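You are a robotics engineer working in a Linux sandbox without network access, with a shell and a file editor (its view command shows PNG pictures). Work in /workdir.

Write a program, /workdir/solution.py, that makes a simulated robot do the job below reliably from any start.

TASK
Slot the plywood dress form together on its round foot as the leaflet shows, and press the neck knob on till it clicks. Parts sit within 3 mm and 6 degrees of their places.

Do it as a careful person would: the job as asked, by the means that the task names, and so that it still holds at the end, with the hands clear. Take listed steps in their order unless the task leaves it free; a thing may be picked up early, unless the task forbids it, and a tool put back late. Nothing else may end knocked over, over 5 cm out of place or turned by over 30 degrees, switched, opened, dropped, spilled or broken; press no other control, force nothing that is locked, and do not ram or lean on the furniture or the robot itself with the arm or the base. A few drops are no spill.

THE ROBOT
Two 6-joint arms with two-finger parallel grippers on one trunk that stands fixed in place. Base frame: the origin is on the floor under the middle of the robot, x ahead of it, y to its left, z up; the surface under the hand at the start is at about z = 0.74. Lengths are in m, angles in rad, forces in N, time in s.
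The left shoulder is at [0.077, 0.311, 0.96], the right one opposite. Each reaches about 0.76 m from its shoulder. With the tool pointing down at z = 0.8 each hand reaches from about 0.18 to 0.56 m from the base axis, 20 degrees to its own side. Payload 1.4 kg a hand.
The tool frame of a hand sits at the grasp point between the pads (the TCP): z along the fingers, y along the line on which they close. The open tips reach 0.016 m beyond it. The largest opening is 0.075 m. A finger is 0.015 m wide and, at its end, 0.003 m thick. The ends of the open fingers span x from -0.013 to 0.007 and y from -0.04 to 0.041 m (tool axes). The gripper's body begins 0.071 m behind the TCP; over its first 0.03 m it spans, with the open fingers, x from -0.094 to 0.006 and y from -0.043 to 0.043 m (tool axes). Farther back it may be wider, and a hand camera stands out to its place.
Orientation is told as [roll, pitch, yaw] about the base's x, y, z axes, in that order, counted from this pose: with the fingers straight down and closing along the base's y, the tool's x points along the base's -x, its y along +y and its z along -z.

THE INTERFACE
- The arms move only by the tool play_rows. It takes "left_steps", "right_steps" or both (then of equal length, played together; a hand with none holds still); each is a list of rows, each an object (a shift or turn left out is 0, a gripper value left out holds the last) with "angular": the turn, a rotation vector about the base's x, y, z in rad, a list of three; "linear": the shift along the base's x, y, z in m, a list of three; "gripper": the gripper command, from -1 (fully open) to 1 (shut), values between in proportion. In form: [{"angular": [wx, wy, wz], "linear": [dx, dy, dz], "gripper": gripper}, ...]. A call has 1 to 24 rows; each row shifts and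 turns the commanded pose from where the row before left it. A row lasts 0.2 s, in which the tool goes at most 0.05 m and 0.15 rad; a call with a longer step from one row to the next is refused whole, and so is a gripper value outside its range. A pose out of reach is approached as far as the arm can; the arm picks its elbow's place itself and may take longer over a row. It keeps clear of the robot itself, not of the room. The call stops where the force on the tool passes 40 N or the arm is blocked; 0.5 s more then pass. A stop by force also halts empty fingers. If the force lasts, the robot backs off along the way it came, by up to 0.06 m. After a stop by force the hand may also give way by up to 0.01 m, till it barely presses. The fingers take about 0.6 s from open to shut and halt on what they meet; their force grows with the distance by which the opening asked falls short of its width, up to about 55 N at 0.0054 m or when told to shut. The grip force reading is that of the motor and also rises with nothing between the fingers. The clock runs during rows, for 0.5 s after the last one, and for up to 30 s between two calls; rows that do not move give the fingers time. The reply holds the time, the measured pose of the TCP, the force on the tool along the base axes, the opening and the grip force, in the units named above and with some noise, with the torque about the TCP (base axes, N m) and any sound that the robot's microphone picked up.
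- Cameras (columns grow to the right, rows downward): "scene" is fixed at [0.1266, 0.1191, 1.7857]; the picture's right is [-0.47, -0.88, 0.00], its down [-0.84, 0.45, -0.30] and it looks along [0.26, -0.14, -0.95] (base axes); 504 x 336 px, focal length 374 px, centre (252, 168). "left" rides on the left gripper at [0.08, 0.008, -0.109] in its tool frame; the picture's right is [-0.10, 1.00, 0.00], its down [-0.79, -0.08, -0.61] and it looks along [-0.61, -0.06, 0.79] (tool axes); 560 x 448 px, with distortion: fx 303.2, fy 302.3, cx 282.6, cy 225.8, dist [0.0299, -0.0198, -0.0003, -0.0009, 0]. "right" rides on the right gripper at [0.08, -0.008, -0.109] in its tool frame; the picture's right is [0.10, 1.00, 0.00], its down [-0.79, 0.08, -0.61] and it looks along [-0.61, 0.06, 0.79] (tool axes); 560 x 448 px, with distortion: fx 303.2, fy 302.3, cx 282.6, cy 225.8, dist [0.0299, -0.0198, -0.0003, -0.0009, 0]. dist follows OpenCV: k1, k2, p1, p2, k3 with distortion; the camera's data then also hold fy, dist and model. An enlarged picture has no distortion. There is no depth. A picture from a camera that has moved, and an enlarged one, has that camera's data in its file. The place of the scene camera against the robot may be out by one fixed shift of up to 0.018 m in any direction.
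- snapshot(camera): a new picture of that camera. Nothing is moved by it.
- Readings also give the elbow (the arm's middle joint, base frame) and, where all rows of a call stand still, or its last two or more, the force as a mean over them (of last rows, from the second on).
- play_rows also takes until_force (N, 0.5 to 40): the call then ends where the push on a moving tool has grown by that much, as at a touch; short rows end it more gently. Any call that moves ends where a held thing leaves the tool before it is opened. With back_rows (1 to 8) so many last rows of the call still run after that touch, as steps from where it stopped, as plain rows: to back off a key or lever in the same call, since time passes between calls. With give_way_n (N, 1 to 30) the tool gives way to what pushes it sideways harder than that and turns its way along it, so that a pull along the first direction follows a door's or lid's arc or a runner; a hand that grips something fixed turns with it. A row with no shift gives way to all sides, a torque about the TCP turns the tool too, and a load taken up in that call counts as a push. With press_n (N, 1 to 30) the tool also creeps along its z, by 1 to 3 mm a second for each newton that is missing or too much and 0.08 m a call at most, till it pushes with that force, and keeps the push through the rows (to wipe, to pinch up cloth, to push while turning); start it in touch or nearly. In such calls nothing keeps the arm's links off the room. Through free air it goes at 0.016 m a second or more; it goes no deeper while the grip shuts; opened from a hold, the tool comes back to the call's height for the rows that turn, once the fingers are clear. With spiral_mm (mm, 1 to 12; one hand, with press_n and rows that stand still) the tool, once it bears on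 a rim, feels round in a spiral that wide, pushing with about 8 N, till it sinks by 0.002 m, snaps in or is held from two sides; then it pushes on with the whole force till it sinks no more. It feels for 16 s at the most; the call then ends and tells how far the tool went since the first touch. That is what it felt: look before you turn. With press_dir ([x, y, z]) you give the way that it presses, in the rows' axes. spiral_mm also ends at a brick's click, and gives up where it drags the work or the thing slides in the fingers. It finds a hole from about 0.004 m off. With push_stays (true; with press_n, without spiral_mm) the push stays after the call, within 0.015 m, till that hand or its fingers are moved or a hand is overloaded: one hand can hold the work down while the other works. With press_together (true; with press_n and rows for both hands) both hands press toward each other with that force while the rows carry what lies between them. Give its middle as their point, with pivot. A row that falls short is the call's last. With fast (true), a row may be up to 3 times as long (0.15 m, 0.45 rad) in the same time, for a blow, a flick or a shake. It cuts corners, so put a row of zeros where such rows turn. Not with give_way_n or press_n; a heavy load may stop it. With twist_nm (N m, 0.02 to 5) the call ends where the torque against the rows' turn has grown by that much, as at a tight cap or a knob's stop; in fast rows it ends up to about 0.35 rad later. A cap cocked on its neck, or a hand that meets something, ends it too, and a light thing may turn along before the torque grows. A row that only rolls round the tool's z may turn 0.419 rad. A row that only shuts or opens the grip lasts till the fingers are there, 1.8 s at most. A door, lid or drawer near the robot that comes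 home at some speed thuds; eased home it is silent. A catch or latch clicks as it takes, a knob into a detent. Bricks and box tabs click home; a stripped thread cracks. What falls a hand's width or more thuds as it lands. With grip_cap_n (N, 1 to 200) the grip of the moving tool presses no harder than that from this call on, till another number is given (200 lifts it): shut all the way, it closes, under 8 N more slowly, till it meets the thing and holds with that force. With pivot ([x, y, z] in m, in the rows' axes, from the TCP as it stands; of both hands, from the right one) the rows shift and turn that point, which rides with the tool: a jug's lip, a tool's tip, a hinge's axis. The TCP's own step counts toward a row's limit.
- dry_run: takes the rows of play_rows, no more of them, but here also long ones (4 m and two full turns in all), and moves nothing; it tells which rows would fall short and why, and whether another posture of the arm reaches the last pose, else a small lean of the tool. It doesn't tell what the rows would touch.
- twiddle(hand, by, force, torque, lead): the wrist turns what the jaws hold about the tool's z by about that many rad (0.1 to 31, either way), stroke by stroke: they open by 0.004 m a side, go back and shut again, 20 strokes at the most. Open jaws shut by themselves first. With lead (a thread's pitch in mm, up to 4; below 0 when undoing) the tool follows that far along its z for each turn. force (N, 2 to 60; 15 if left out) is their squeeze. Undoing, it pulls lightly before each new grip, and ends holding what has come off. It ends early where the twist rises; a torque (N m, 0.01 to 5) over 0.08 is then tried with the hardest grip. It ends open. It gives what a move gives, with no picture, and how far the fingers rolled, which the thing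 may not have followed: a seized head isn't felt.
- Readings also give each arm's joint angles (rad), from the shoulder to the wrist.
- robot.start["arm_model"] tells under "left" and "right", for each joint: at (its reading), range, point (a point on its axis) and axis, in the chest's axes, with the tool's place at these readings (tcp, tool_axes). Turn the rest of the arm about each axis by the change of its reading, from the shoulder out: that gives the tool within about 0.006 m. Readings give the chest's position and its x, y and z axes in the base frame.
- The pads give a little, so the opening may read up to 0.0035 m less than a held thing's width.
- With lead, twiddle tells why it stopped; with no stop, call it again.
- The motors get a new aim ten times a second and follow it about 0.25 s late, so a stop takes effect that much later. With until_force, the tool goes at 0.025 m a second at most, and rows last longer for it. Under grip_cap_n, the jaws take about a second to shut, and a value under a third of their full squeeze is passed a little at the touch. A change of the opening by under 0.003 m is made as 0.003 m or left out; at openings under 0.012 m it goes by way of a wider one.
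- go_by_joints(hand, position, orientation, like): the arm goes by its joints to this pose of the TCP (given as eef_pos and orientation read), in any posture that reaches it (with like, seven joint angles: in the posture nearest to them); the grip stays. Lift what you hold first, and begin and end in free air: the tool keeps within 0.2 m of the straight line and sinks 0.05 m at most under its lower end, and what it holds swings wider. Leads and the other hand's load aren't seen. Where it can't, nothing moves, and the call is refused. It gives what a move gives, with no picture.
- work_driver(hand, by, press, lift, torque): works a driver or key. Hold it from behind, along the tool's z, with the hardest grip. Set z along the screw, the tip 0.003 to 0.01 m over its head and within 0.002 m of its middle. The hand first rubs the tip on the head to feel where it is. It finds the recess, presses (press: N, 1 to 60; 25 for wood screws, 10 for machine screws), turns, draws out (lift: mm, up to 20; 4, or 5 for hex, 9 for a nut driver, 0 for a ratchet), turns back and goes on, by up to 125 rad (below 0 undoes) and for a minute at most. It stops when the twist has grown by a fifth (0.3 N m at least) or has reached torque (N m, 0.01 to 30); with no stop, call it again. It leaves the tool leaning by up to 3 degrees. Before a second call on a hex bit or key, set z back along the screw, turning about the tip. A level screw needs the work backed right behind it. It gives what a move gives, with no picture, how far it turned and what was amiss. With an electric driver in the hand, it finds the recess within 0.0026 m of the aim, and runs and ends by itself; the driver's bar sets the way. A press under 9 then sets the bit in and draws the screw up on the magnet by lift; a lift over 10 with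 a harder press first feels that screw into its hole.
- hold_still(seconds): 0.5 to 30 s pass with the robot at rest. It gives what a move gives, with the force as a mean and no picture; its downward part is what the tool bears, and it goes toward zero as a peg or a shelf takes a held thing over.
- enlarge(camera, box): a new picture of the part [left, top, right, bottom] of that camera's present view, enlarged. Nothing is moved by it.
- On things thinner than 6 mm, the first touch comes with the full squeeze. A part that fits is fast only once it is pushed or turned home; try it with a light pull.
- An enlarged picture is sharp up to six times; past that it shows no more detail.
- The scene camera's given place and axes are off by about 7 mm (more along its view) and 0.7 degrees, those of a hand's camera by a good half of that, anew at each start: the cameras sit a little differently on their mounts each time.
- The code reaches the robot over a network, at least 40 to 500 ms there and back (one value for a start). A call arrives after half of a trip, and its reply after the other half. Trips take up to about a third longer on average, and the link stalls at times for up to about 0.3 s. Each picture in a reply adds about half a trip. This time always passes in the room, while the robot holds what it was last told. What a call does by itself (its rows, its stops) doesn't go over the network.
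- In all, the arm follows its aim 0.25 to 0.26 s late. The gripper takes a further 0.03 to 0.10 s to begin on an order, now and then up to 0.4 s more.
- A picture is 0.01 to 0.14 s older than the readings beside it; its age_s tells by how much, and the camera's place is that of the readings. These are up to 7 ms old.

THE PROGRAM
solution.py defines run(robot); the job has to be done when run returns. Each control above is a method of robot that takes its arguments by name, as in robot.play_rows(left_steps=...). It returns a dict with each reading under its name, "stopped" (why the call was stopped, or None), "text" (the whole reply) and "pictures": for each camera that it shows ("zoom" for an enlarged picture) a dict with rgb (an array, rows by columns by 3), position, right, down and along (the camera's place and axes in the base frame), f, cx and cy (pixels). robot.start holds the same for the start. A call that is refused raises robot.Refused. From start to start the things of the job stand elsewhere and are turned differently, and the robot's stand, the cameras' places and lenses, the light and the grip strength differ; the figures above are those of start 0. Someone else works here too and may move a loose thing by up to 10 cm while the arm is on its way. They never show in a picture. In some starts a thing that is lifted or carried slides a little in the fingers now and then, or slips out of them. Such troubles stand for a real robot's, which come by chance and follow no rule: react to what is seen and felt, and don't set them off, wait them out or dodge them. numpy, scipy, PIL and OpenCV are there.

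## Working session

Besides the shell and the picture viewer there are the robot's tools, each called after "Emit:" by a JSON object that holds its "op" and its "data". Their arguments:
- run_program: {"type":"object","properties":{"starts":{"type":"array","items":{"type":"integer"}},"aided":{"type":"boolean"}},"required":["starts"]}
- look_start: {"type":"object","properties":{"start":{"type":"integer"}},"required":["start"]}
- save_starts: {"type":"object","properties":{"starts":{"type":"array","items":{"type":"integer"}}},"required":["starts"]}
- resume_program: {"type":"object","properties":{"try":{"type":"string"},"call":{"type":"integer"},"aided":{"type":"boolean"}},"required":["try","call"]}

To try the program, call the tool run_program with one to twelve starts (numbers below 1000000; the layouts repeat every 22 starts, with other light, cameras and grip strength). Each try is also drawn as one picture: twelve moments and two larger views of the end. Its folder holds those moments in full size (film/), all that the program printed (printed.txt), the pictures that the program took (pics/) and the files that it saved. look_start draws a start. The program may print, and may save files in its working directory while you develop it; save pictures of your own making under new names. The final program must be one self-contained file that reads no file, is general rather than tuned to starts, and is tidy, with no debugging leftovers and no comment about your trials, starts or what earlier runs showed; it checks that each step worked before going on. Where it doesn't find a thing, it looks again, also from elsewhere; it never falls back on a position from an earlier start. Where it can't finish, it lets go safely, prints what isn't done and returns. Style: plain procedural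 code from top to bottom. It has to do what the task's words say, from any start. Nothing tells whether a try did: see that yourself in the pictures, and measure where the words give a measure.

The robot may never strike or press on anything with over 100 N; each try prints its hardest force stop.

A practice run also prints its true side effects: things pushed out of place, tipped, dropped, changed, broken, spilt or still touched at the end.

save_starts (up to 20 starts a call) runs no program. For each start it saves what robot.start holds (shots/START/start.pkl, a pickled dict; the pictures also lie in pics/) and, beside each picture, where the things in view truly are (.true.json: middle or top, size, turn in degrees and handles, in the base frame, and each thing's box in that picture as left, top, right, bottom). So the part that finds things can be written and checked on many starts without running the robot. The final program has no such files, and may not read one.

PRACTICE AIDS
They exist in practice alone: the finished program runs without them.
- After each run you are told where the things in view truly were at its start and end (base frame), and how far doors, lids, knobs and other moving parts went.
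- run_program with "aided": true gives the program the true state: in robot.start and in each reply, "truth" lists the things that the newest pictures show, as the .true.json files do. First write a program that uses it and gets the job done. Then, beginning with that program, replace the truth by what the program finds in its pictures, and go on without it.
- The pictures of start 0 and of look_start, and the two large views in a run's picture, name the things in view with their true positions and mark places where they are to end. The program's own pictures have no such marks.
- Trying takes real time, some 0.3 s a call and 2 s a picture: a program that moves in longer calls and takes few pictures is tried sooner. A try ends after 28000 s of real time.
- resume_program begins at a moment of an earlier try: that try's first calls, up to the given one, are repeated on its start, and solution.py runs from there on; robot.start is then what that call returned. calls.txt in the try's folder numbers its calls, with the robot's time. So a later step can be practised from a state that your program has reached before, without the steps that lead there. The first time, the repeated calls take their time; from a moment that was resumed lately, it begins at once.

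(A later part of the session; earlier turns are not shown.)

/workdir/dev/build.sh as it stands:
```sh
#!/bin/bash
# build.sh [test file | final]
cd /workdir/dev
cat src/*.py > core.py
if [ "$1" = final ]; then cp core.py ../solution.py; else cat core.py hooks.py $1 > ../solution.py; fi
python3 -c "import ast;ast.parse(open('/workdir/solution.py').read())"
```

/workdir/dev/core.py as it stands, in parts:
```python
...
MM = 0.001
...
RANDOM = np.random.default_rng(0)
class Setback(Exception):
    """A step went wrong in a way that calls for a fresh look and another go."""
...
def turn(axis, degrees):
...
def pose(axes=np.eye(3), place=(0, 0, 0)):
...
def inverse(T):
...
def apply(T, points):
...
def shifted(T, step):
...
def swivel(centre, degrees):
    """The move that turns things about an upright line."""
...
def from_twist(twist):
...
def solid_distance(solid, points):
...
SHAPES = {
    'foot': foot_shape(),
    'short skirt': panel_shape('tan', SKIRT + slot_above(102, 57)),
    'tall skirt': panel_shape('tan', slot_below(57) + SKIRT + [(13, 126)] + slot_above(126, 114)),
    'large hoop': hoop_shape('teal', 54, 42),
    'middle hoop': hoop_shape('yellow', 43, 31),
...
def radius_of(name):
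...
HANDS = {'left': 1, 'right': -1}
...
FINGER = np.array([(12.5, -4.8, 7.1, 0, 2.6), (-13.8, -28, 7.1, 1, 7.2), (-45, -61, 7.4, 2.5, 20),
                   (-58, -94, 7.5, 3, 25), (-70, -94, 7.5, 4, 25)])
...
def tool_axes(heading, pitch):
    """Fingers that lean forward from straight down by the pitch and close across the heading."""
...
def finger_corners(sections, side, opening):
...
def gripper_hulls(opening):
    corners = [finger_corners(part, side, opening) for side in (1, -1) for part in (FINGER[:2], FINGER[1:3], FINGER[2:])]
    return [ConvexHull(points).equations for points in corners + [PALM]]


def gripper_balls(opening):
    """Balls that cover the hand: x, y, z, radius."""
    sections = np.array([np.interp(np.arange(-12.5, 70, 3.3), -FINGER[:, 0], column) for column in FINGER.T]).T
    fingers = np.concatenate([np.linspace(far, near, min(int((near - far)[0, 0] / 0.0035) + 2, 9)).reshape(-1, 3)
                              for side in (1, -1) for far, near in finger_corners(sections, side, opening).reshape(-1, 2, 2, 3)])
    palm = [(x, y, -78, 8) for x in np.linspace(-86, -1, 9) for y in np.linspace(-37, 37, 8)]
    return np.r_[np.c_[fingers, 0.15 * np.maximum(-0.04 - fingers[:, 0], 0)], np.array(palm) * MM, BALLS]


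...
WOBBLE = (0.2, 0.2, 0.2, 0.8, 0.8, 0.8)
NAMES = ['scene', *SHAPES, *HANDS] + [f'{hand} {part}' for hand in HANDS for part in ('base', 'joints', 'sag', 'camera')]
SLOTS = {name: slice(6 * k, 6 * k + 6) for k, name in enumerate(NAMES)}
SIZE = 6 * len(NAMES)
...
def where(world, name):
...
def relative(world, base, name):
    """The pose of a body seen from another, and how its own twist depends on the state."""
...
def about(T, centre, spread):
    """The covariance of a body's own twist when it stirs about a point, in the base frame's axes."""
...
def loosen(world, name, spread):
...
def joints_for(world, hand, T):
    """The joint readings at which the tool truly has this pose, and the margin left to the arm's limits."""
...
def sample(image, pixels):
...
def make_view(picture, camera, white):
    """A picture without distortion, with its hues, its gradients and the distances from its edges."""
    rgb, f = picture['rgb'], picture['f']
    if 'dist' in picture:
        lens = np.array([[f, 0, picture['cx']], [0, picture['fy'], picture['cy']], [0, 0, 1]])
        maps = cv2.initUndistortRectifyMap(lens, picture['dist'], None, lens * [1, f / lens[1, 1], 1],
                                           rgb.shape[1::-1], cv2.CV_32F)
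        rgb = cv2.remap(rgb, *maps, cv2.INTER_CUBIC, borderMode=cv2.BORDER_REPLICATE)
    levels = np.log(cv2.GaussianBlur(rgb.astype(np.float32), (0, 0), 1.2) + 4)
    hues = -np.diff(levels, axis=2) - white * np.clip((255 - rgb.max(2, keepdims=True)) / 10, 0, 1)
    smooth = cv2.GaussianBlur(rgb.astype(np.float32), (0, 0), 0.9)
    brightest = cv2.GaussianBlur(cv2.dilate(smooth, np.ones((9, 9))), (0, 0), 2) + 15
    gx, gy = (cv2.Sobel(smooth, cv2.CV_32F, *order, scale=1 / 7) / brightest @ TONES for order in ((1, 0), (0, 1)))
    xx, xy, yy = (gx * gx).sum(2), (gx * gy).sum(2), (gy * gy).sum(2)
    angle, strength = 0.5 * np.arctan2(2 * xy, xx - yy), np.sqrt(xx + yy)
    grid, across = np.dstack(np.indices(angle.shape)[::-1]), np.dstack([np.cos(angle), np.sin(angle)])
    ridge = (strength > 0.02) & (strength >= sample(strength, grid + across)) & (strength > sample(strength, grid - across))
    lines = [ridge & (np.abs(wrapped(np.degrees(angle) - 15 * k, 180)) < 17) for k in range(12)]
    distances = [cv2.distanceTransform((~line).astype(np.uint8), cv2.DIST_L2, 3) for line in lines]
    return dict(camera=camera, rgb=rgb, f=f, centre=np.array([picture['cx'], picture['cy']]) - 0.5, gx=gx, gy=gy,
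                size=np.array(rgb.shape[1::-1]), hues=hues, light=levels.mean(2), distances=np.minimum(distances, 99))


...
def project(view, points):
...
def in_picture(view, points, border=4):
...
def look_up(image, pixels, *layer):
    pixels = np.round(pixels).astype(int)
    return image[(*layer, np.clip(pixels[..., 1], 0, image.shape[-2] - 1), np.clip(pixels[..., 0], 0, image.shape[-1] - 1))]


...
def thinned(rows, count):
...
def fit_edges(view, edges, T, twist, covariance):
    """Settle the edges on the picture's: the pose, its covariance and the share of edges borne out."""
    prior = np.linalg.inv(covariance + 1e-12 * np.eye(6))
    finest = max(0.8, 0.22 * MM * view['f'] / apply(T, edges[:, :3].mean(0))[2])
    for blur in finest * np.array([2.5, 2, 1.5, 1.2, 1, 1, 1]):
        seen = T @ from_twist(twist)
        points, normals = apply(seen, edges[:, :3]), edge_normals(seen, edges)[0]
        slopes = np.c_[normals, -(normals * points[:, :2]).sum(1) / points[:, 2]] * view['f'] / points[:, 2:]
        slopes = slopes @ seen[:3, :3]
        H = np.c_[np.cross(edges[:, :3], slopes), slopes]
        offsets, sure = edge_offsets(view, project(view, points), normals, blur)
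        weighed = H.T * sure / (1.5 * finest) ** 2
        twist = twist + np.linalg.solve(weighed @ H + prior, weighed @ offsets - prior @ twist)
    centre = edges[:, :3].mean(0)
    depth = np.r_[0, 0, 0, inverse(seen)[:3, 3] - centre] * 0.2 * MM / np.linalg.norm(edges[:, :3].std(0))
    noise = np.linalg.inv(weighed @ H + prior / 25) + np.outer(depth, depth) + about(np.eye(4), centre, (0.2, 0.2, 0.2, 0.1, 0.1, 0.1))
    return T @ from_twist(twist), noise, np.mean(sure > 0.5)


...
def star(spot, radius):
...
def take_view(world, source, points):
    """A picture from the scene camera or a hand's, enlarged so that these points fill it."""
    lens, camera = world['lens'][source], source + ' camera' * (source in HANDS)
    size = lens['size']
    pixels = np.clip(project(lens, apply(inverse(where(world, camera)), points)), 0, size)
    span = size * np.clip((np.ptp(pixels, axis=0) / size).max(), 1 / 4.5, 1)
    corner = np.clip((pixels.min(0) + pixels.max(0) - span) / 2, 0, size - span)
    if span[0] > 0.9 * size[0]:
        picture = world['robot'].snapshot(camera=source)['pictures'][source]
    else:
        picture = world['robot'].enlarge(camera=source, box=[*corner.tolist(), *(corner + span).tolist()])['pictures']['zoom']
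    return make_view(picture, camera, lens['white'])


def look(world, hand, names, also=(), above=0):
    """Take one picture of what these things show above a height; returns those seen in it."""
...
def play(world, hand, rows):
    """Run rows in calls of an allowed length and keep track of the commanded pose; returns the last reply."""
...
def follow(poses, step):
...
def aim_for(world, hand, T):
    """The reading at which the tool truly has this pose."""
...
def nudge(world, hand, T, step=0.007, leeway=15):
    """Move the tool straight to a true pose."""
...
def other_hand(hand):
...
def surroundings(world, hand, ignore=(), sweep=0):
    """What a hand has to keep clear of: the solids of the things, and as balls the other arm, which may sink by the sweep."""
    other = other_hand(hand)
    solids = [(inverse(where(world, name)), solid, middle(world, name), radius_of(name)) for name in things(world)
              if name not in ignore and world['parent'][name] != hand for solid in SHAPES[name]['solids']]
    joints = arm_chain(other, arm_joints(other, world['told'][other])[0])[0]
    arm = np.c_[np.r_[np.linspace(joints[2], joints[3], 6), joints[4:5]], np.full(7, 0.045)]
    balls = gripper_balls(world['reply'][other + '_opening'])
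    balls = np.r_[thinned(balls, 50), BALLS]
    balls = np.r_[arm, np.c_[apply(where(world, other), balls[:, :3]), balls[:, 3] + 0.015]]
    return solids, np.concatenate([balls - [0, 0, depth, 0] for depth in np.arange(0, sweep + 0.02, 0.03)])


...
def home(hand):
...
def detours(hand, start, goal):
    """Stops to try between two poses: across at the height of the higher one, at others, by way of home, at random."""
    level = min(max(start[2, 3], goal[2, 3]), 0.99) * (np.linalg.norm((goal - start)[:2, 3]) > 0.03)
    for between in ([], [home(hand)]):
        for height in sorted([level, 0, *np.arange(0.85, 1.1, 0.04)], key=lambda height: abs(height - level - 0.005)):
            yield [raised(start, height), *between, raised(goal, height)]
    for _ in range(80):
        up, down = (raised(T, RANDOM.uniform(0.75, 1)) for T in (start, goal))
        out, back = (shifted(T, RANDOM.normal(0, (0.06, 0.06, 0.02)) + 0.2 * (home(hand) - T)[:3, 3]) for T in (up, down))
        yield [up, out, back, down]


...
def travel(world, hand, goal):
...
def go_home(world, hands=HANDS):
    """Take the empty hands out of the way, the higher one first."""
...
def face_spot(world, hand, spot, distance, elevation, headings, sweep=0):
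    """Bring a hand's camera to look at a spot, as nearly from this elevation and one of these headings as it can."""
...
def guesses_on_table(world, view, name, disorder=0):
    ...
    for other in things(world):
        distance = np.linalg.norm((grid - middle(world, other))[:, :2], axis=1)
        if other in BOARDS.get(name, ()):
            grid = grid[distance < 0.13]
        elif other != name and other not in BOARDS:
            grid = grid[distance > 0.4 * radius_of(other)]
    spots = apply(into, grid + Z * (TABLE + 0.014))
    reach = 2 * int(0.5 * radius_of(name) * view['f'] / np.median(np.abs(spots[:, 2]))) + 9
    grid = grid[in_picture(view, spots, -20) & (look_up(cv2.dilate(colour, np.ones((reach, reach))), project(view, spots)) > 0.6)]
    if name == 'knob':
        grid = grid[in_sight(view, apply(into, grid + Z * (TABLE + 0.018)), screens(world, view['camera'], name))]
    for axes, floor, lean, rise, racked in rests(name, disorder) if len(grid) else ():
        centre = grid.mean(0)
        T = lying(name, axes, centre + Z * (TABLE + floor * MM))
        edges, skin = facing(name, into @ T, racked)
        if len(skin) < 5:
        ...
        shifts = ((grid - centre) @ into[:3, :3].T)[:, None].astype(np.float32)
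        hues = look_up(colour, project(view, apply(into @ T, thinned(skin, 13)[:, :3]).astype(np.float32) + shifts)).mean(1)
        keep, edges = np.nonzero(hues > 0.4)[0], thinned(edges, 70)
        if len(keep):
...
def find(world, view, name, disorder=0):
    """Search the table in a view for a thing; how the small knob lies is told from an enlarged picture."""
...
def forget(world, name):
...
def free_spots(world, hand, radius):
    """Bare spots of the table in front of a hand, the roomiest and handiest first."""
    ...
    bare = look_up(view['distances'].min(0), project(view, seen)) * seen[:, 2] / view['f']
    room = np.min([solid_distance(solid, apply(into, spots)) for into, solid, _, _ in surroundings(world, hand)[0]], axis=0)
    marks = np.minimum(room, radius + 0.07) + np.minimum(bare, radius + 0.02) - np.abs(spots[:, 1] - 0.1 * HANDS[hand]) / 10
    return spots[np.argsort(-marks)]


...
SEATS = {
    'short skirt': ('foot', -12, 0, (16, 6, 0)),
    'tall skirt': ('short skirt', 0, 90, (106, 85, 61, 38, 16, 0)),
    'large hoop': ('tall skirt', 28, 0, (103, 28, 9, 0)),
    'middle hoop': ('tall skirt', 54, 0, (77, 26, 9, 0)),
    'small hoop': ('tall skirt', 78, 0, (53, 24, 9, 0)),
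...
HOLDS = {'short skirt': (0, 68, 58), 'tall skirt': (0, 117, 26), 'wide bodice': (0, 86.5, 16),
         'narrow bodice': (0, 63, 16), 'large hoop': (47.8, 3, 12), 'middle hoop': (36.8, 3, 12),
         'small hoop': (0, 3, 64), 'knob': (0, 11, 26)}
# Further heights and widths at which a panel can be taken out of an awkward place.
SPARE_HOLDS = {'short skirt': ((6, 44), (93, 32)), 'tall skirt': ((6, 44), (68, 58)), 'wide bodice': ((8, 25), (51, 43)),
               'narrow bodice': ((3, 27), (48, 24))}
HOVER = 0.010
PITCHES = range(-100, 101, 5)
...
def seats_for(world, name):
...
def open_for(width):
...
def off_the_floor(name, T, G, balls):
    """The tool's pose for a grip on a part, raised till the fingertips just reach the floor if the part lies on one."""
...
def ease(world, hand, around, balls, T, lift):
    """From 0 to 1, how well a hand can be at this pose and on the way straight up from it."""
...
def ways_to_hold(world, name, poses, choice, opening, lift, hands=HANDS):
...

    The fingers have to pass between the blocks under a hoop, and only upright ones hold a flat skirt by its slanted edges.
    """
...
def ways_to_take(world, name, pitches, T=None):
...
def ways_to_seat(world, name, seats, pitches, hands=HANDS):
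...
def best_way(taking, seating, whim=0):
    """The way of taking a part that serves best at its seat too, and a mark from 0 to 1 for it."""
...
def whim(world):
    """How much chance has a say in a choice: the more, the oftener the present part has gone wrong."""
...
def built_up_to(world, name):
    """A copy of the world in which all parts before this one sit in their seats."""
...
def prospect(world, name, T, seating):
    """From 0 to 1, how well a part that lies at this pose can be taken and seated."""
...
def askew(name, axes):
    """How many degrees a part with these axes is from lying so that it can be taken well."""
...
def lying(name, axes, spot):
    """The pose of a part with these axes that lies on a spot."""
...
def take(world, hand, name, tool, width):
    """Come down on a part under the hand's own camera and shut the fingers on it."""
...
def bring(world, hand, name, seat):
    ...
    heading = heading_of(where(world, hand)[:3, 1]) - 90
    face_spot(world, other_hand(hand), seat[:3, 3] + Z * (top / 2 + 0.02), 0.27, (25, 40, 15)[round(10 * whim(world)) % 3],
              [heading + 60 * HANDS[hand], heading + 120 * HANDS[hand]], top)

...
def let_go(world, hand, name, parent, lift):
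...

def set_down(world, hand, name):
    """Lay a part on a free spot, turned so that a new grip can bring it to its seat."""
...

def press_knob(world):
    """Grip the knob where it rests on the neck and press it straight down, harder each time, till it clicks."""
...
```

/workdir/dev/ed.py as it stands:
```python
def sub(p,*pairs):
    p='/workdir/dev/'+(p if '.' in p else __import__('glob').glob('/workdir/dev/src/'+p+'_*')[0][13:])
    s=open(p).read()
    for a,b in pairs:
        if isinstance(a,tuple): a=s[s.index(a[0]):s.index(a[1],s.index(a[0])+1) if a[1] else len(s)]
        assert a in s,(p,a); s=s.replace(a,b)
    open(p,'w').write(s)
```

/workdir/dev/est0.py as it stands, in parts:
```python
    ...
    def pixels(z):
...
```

```bash
cd /workdir/dev; python3 - <<'E'
from ed import sub
sub('c',
("""    corners = [finger_corners(part, side, opening) for side in (1, -1) for part in (FINGER[:2], FINGER[1:3], FINGER[2:])]
""","""    corners = [finger_corners(FINGER[k:end], side, opening) for side in (1, -1) for k, end in ((0, 2), (1, 3), (2, 5))]
"""),
("""    fingers = np.concatenate([np.linspace(far, near, min(int((near - far)[0, 0] / 0.0035) + 2, 9)).reshape(-1, 3)
                              for side in (1, -1) for far, near in finger_corners(sections, side, opening).reshape(-1, 2, 2, 3)])
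""","""    spans = np.concatenate([finger_corners(sections, side, opening) for side in (1, -1)]).reshape(-1, 2, 2, 3)
    fingers = np.concatenate([np.linspace(far, near, min(int((near - far)[0, 0] / 0.0035) + 2, 9)).reshape(-1, 3)
                              for far, near in spans])
"""))
sub('d',
("""NAMES = ['scene', *SHAPES, *HANDS] + [f'{hand} {part}' for hand in HANDS for part in ('base', 'joints', 'sag', 'camera')]
""","""ARM_ERRORS = [f'{hand} {part}' for hand in HANDS for part in ('base', 'joints', 'sag', 'camera')]
NAMES = ['scene', *SHAPES, *HANDS, *ARM_ERRORS]
"""))
sub('e',
("""    ridge = (strength > 0.02) & (strength >= sample(strength, grid + across)) & (strength > sample(strength, grid - across))
""","""    ahead, behind = sample(strength, grid + across), sample(strength, grid - across)
    ridge = (strength > 0.02) & (strength >= ahead) & (strength > behind)
"""),
("""    pixels = np.round(pixels).astype(int)
    return image[(*layer, np.clip(pixels[..., 1], 0, image.shape[-2] - 1), np.clip(pixels[..., 0], 0, image.shape[-1] - 1))]
""","""    pixels = np.clip(np.round(pixels).astype(int), 0, (image.shape[-1] - 1, image.shape[-2] - 1))
    return image[(*layer, pixels[..., 1], pixels[..., 0])]
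"""),
("""    noise = np.linalg.inv(weighed @ H + prior / 25) + np.outer(depth, depth) + about(np.eye(4), centre, (0.2, 0.2, 0.2, 0.1, 0.1, 0.1))
    return T @ from_twist(twist), noise, np.mean(sure > 0.5)
""","""    bias = np.outer(depth, depth) + about(np.eye(4), centre, (0.2, 0.2, 0.2, 0.1, 0.1, 0.1))
    return T @ from_twist(twist), np.linalg.inv(weighed @ H + prior / 25) + bias, np.mean(sure > 0.5)
"""),
("""        picture = world['robot'].enlarge(camera=source, box=[*corner.tolist(), *(corner + span).tolist()])['pictures']['zoom']
""","""        box = np.r_[corner, corner + span].tolist()
        picture = world['robot'].enlarge(camera=source, box=box)['pictures']['zoom']
"""))
sub('f',
('''"""What a hand has to keep clear of: the solids of the things, and as balls the other arm, which may sink by the sweep."""''',
 '''"""What a hand has to keep clear of: the things as solids, and as balls the other arm, sinking by the sweep."""'''),
("""        out, back = (shifted(T, RANDOM.normal(0, (0.06, 0.06, 0.02)) + 0.2 * (home(hand) - T)[:3, 3]) for T in (up, down))
""","""        out, back = (shifted(T, RANDOM.normal(0.2 * (home(hand) - T)[:3, 3], (0.06, 0.06, 0.02))) for T in (up, down))
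"""))
sub('g',
("""    grid = grid[in_picture(view, spots, -20) & (look_up(cv2.dilate(colour, np.ones((reach, reach))), project(view, spots)) > 0.6)]
""","""    coloured = look_up(cv2.dilate(colour, np.ones((reach, reach))), project(view, spots)) > 0.6
    grid = grid[in_picture(view, spots, -20) & coloured]
"""),
("""        hues = look_up(colour, project(view, apply(into @ T, thinned(skin, 13)[:, :3]).astype(np.float32) + shifts)).mean(1)
""","""        probes = apply(into @ T, thinned(skin, 13)[:, :3]).astype(np.float32)
        hues = look_up(colour, project(view, probes + shifts)).mean(1)
"""),
("""    room = np.min([solid_distance(solid, apply(into, spots)) for into, solid, _, _ in surroundings(world, hand)[0]], axis=0)
    marks = np.minimum(room, radius + 0.07) + np.minimum(bare, radius + 0.02) - np.abs(spots[:, 1] - 0.1 * HANDS[hand]) / 10
    return spots[np.argsort(-marks)]
""","""    solids = surroundings(world, hand)[0]
    room = np.min([solid_distance(solid, apply(into, spots)) for into, solid, _, _ in solids], axis=0)
    marks = np.minimum(room, radius + 0.07) + np.minimum(bare, radius + 0.02)
    return spots[np.argsort(np.abs(spots[:, 1] - 0.1 * HANDS[hand]) / 10 - marks)]
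"""))
sub('h',
("""SPARE_HOLDS = {'short skirt': ((6, 44), (93, 32)), 'tall skirt': ((6, 44), (68, 58)), 'wide bodice': ((8, 25), (51, 43)),
               'narrow bodice': ((3, 27), (48, 24))}""","""SPARE_HOLDS = {'short skirt': ((6, 44), (93, 32)), 'tall skirt': ((6, 44), (68, 58)),
               'wide bodice': ((8, 25), (51, 43)), 'narrow bodice': ((3, 27), (48, 24))}"""),
("The fingers have to pass between the blocks under a hoop, and only upright ones hold a flat skirt by its slanted edges.",
 "The fingers must pass between the blocks under a hoop; only upright ones hold a flat skirt by its slanted edges."))
sub('i',
("""    face_spot(world, other_hand(hand), seat[:3, 3] + Z * (top / 2 + 0.02), 0.27, (25, 40, 15)[round(10 * whim(world)) % 3],
""","""    elevation = (25, 40, 15)[round(10 * whim(world)) % 3]
    face_spot(world, other_hand(hand), seat[:3, 3] + Z * (top / 2 + 0.02), 0.27, elevation,
"""),
(("def set_down(","def press_knob("),'''def ways_to_lay(world, hand, name, spot):
    """For each heading, the flattest pose in which a hand can easily put its part on a spot, and the tool's pose.

    A panel that is held by its faces is let lean, so that it falls flat.
    """
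    G, around = relative(world, hand, name)[0], surroundings(world, hand)
    balls, lean = gripper_balls(open_for(world['width'])), turn(X, 25 if world['width'] < 5 else 0)
    for heading in range(-120, 121, 20):
        turned = [tool_axes(heading, pitch) @ lean @ G[:3, :3] for pitch in range(-45, 50, 3)]
        for axes in sorted((R for R in turned if askew(name, R) < 75), key=lambda R: askew(name, R)):
            T = lying(name, axes, spot)
            tool = off_the_floor(name, T, inverse(G), balls)
            mark = ease(world, hand, around, balls, tool, 0.04)
            if mark > 0.6:
                yield mark, T, tool
                break


def set_down(world, hand, name):
    """Lay a part on a free spot, turned so that a new grip can bring it to its seat."""
    built, options = built_up_to(world, name), []
    seating = ways_to_seat(built, name, seats_for(built, name), PITCHES[1::2])
    for spot in free_spots(world, hand, radius_of(name))[:16:2]:
        for mark, T, tool in ways_to_lay(world, hand, name, spot):
            slant = askew(name, T)
            outlook = prospect(built, name, T, seating) if slant < 16 else 0
            options.append((outlook + mark / 5 - slant / 100 + whim(world) * RANDOM.random(), tool))
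        if any(mark > 0.7 + whim(world) for mark, _ in options):
            break
    if not options:
        raise Setback(f'there is no way to lay the {name} down')
    tool = max(options, key=lambda option: option[0])[1]
    travel(world, hand, shifted(tool, Z * 0.03))
    nudge(world, hand, shifted(tool, -Z * MM), 0.004, 25)
    let_go(world, hand, name, None, 0.06)
    forget(world, name)
    find(world, take_view(world, hand, star(world['last_seen'][name], radius_of(name) + 0.05)), name, 1)


def best_turn(world, handle):
    """The least turn of the form after which all further panels can be brought to it: angle, hand and tool's pose."""
    pitches, holding, options = range(20, 71, 10), ways_to_take(world, handle, range(30, 61, 10)), []
    anyhow = {(hand, (50, 0)): (1, None) for hand in HANDS}
    taking = {name: ways_to_take(world, name, pitches) or anyhow
              for name in PANELS if name in things(world) and name not in world['seated']}
    for angle in sorted(range(-48, 49, 4), key=abs):
        swing, worst = swivel(where(world, 'foot')[:3, 3], angle), 1
        for name, ways in taking.items():
            seats, hands = [swing @ T for T in seats_for(world, name)], {hand for hand, _ in ways}
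            worst = min(worst, best_way(ways, ways_to_seat(world, name, seats, pitches, hands))[1])
        turners = [(min(mark, 50 * joints_for(world, hand, shifted(swing @ T, Z * 0.04))[1]), hand, T)
                   for (hand, _), (mark, T) in holding.items()]
        mark, hand, tool = max(turners, key=lambda turner: turner[0], default=(-1, None, None))
        toll = 0.15 + abs(angle) / 300 + 0.25 * (abs(world['turned'] + angle) > 28)
        options.append((min(worst, 3 * mark) - toll if angle else worst, angle, hand, tool))
        if options[-1][0] > 0.55:
            break
    return max(options, key=lambda option: option[0])[1:]


def turn_form(world):
    """Turn the foot by its top panel, if the arms cannot serve it as it stands."""
    handle = [name for name in world['seated'] if name in PANELS][-1]
    angle, hand, tool = best_turn(world, handle)
    if not angle:
        return
    take(world, hand, handle, tool, HOLDS[handle][2])
    start, foot = where(world, hand), where(world, 'foot')
    swings = [swivel(foot[:3, 3], part) for part in np.linspace(0, angle, abs(angle) // 2 + 1)]
    play(world, hand, follow([aim_for(world, hand, swing @ start) for swing in swings], 0.01))
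    world['local']['foot'], world['turned'] = swings[-1] @ foot, world['turned'] + angle
    loosen(world, 'foot', (0, 0, 2, 2, 2, 0))
    let_go(world, hand, handle, SEATS[handle][0], 0.04)
    if handle not in look(world, hand, [handle, 'foot'], world['seated']):
        raise Setback('the form is not where it was turned to')
    go_home(world)


'''))
E
./build.sh; awk 'length>120 {print FILENAME": "FNR": "length}' src/*.py; wc -l core.py; cat src/j_task.py
```

```text
1867 core.py
# ---------------------------------------------------------------- the job

def pick_to_lay_down(world, name):
    """Pick a part up with a grip by which it can be laid down better, if need be with a spare one."""
    usual = HOLDS[name][2]
    taking = {(usual, *way): found for way, found in ways_to_take(world, name, range(-145, 146, 5)).items()}
    for width, choice in spare_grips(name).items() if name in PANELS else ():
        ways = ways_to_hold(world, name, [where(world, name)], choice, open_for(width), 0.04)
        taking.update({(width, *way): (mark - 0.4, tool) for way, (mark, tool) in ways.items()})
    if not taking:
        raise Setback(f'there is no way to take the {name}')
    way = max(taking, key=lambda way: taking[way][0] - abs(abs(way[2][0]) - 90) / 100 + whim(world) * RANDOM.random())
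    pick(world, way[1], name, taking[way][1], way[0])


def lay_down_load(world):
    for hand in HANDS:
        if held_by(world, hand):
            set_down(world, hand, held_by(world, hand))


def ready_knob(world):
    """While the table is still open, lay the knob so that it can be taken safely beside the finished form."""
    for goes_left in (3, 2, 1, 0):
        lay_down_load(world)
        for name in ('foot', 'knob'):
            if name not in things(world):
                search(world, name)
        go_home(world)
        built = built_up_to(world, 'knob')
        seating = ways_to_seat(built, 'knob', seats_for(built, 'knob'), PITCHES)
        if not goes_left or prospect(built, 'knob', where(world, 'knob'), seating) > 0.4:
            return
        pick_to_lay_down(world, 'knob')


def fetch(world, name):
    """Pick a part up, if possible with a grip that serves at its seat."""
    go_home(world)
    if name in PANELS and world['seated']:
        turn_form(world)
    taking = ways_to_take(world, name, PITCHES)
    seating = ways_to_seat(world, name, seats_for(world, name), {key[0] for _, key in taking})
    way, mark = best_way(taking, seating, whim(world))
    if mark < 0.15:
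        return pick_to_lay_down(world, name)
    pick(world, way[0], name, taking[way][1], HOLDS[name][2])


def fit(world, hand, name):
    """Seat the part that a hand holds; where its grip does not allow that or it keeps failing, lay it down."""
    go_home(world)
    seats, around, balls = seats_for(world, name), surroundings(world, hand), gripper_balls((HOLDS[name][2] + 2) * MM)
    marks = [ease(world, hand, around, balls, tool_for(world, hand, name, T), hover_of(name)) for T in seats]
    world['goes'] += 1
    if max(marks) < 0.1 or world['width'] != HOLDS[name][2] or world['goes'] % 3 == 0:
        return set_down(world, hand, name)
    bring(world, hand, name, seats[np.argmax(marks)])
    lower(world, hand, name)
    let_go(world, hand, name, SEATS[name][0], SEATS[name][3][0] * MM if name in HOOPS else 0.04)
    if not watch(world, hand, name) or not sits(world, name):
        attach(world, name, None)
        raise Setback(f'the {name} did not stay in its seat')
    world['seated'].append(name)


def sits(world, name):
    _, height, aside, angle = misfit(world, name)
    return height < (3.5 if name == 'knob' and not world['clicked'] else 2) and aside < 2.5 and angle < 4


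def inspect(world, aside=0):
    """Look at the form with each free hand, so many degrees aside from its shoulder; returns what was seen."""
    seen, spot = set(), middle(world, 'foot') + Z * 0.08
    for hand in free_hands(world, spot):
        go_home(world, [other_hand(hand)])
        face_spot(world, hand, spot, 0.34, 25, [azimuth(hand, spot) + aside * HANDS[hand]])
        seen |= look(world, hand, form(world))
    return seen


def draw_back(world):
    """Take each hand off whatever it was at."""
    for hand in HANDS:
        slacken(world, hand)
        name = held_by(world, hand)
        if name:
            set_fingers(world, hand, 0)
            lift_clear(world, hand, name, 0)
            loosen(world, name, (5, 5, 5, 3, 3, 3))
            look(world, hand, [name])
        elif clearance(surroundings(world, hand), hand_balls(world, hand), where(world, hand)) < 0.02:
            set_fingers(world, hand, world['reply'][hand + '_opening'] + 0.006)
            rise(world, hand, 0.04)


def recover(world, name):
    """Draw the hands back, and find out anew where the form and the part are."""
    draw_back(world)
    if 'foot' not in things(world):
        return
    seen, top = inspect(world), form(world)[-1]
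    if len(seen) < len(form(world)) / 2 or 'foot' not in seen and len(seen) < 2:
        search_form(world)
    elif top != 'foot' and len(free_hands(world, Z)) == 2 and not (top in seen and sits(world, top)):
        name = world['seated'].pop()
        attach(world, name, None)
    if name in things(world) and not world['parent'][name]:
        spot = middle(world, name)
        hand = free_hands(world, spot)[0]
        go_home(world, [other_hand(hand)])
        face_spot(world, hand, spot, 0.3, 40, [azimuth(hand, spot) / 2])
        if name not in look(world, hand, [name], form(world)):
            forget(world, name)


def advance(world, name):
    """Do the next thing that brings a part nearer to its seat."""
    if 'foot' not in things(world):
        search(world, 'foot')
    elif name not in things(world):
        search(world, name)
    elif name in world['seated']:
        press_knob(world)
    elif world['parent'][name] in HANDS:
        fit(world, world['parent'][name], name)
    elif sits(world, name):
        attach(world, name, SEATS[name][0])
        world['seated'].append(name)
    else:
        fetch(world, name)


def report(world):
    """Have a last look at the form and say what is not done."""
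    seen = set()
    for aside in (0, 35):
        if not seen >= set(world['seated']):
            seen |= inspect(world, aside)
    unfitted = [name for name in SEATS if name not in world['seated'] or name in seen and not sits(world, name)]
    unseen = [name for name in world['seated'] if name not in seen]
    for what, names in (('not done: not in its seat', unfitted), ('not confirmed by the last look', unseen)):
        if names:
            print(f'{what}: {", ".join(names)}')
    print('done: the knob has clicked' if world['clicked'] else 'not done: the knob has not clicked')


def attempt(world, step, *arguments):
    """Run a step; true if it went through."""
    try:
        step(world, *arguments)
        return True
    except (Setback, world['robot'].Refused, ValueError) as setback:
        print(f'setback: {setback}')
        world['setbacks'].append(len(world['seated']))
        return False


def run(robot):
    world = new_world(robot)
    wake_up(world)
    attempt(world, survey)
    for _ in range(4):
        if attempt(world, ready_knob):
            break
        attempt(world, recover, 'knob')
    attempt(world, lay_down_load)
    for _ in range(80):
        name = next((name for name in SEATS if name not in world['seated']), 'knob')
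        if world['clicked'] or len(world['setbacks']) > 15:
            break
        if not attempt(world, advance, name):
            attempt(world, recover, name)
    for _ in range(3):
        if attempt(world, lay_down_load):
            break
        attempt(world, draw_back)
    attempt(world, report)
    attempt(world, go_home)
```

```bash
cd /workdir/dev; ./build.sh; df -h /workdir | tail -1; du -sh ../runs
```

```text
/dev/vda        252G   12G   70G  15% /
9.8G	../runs
```

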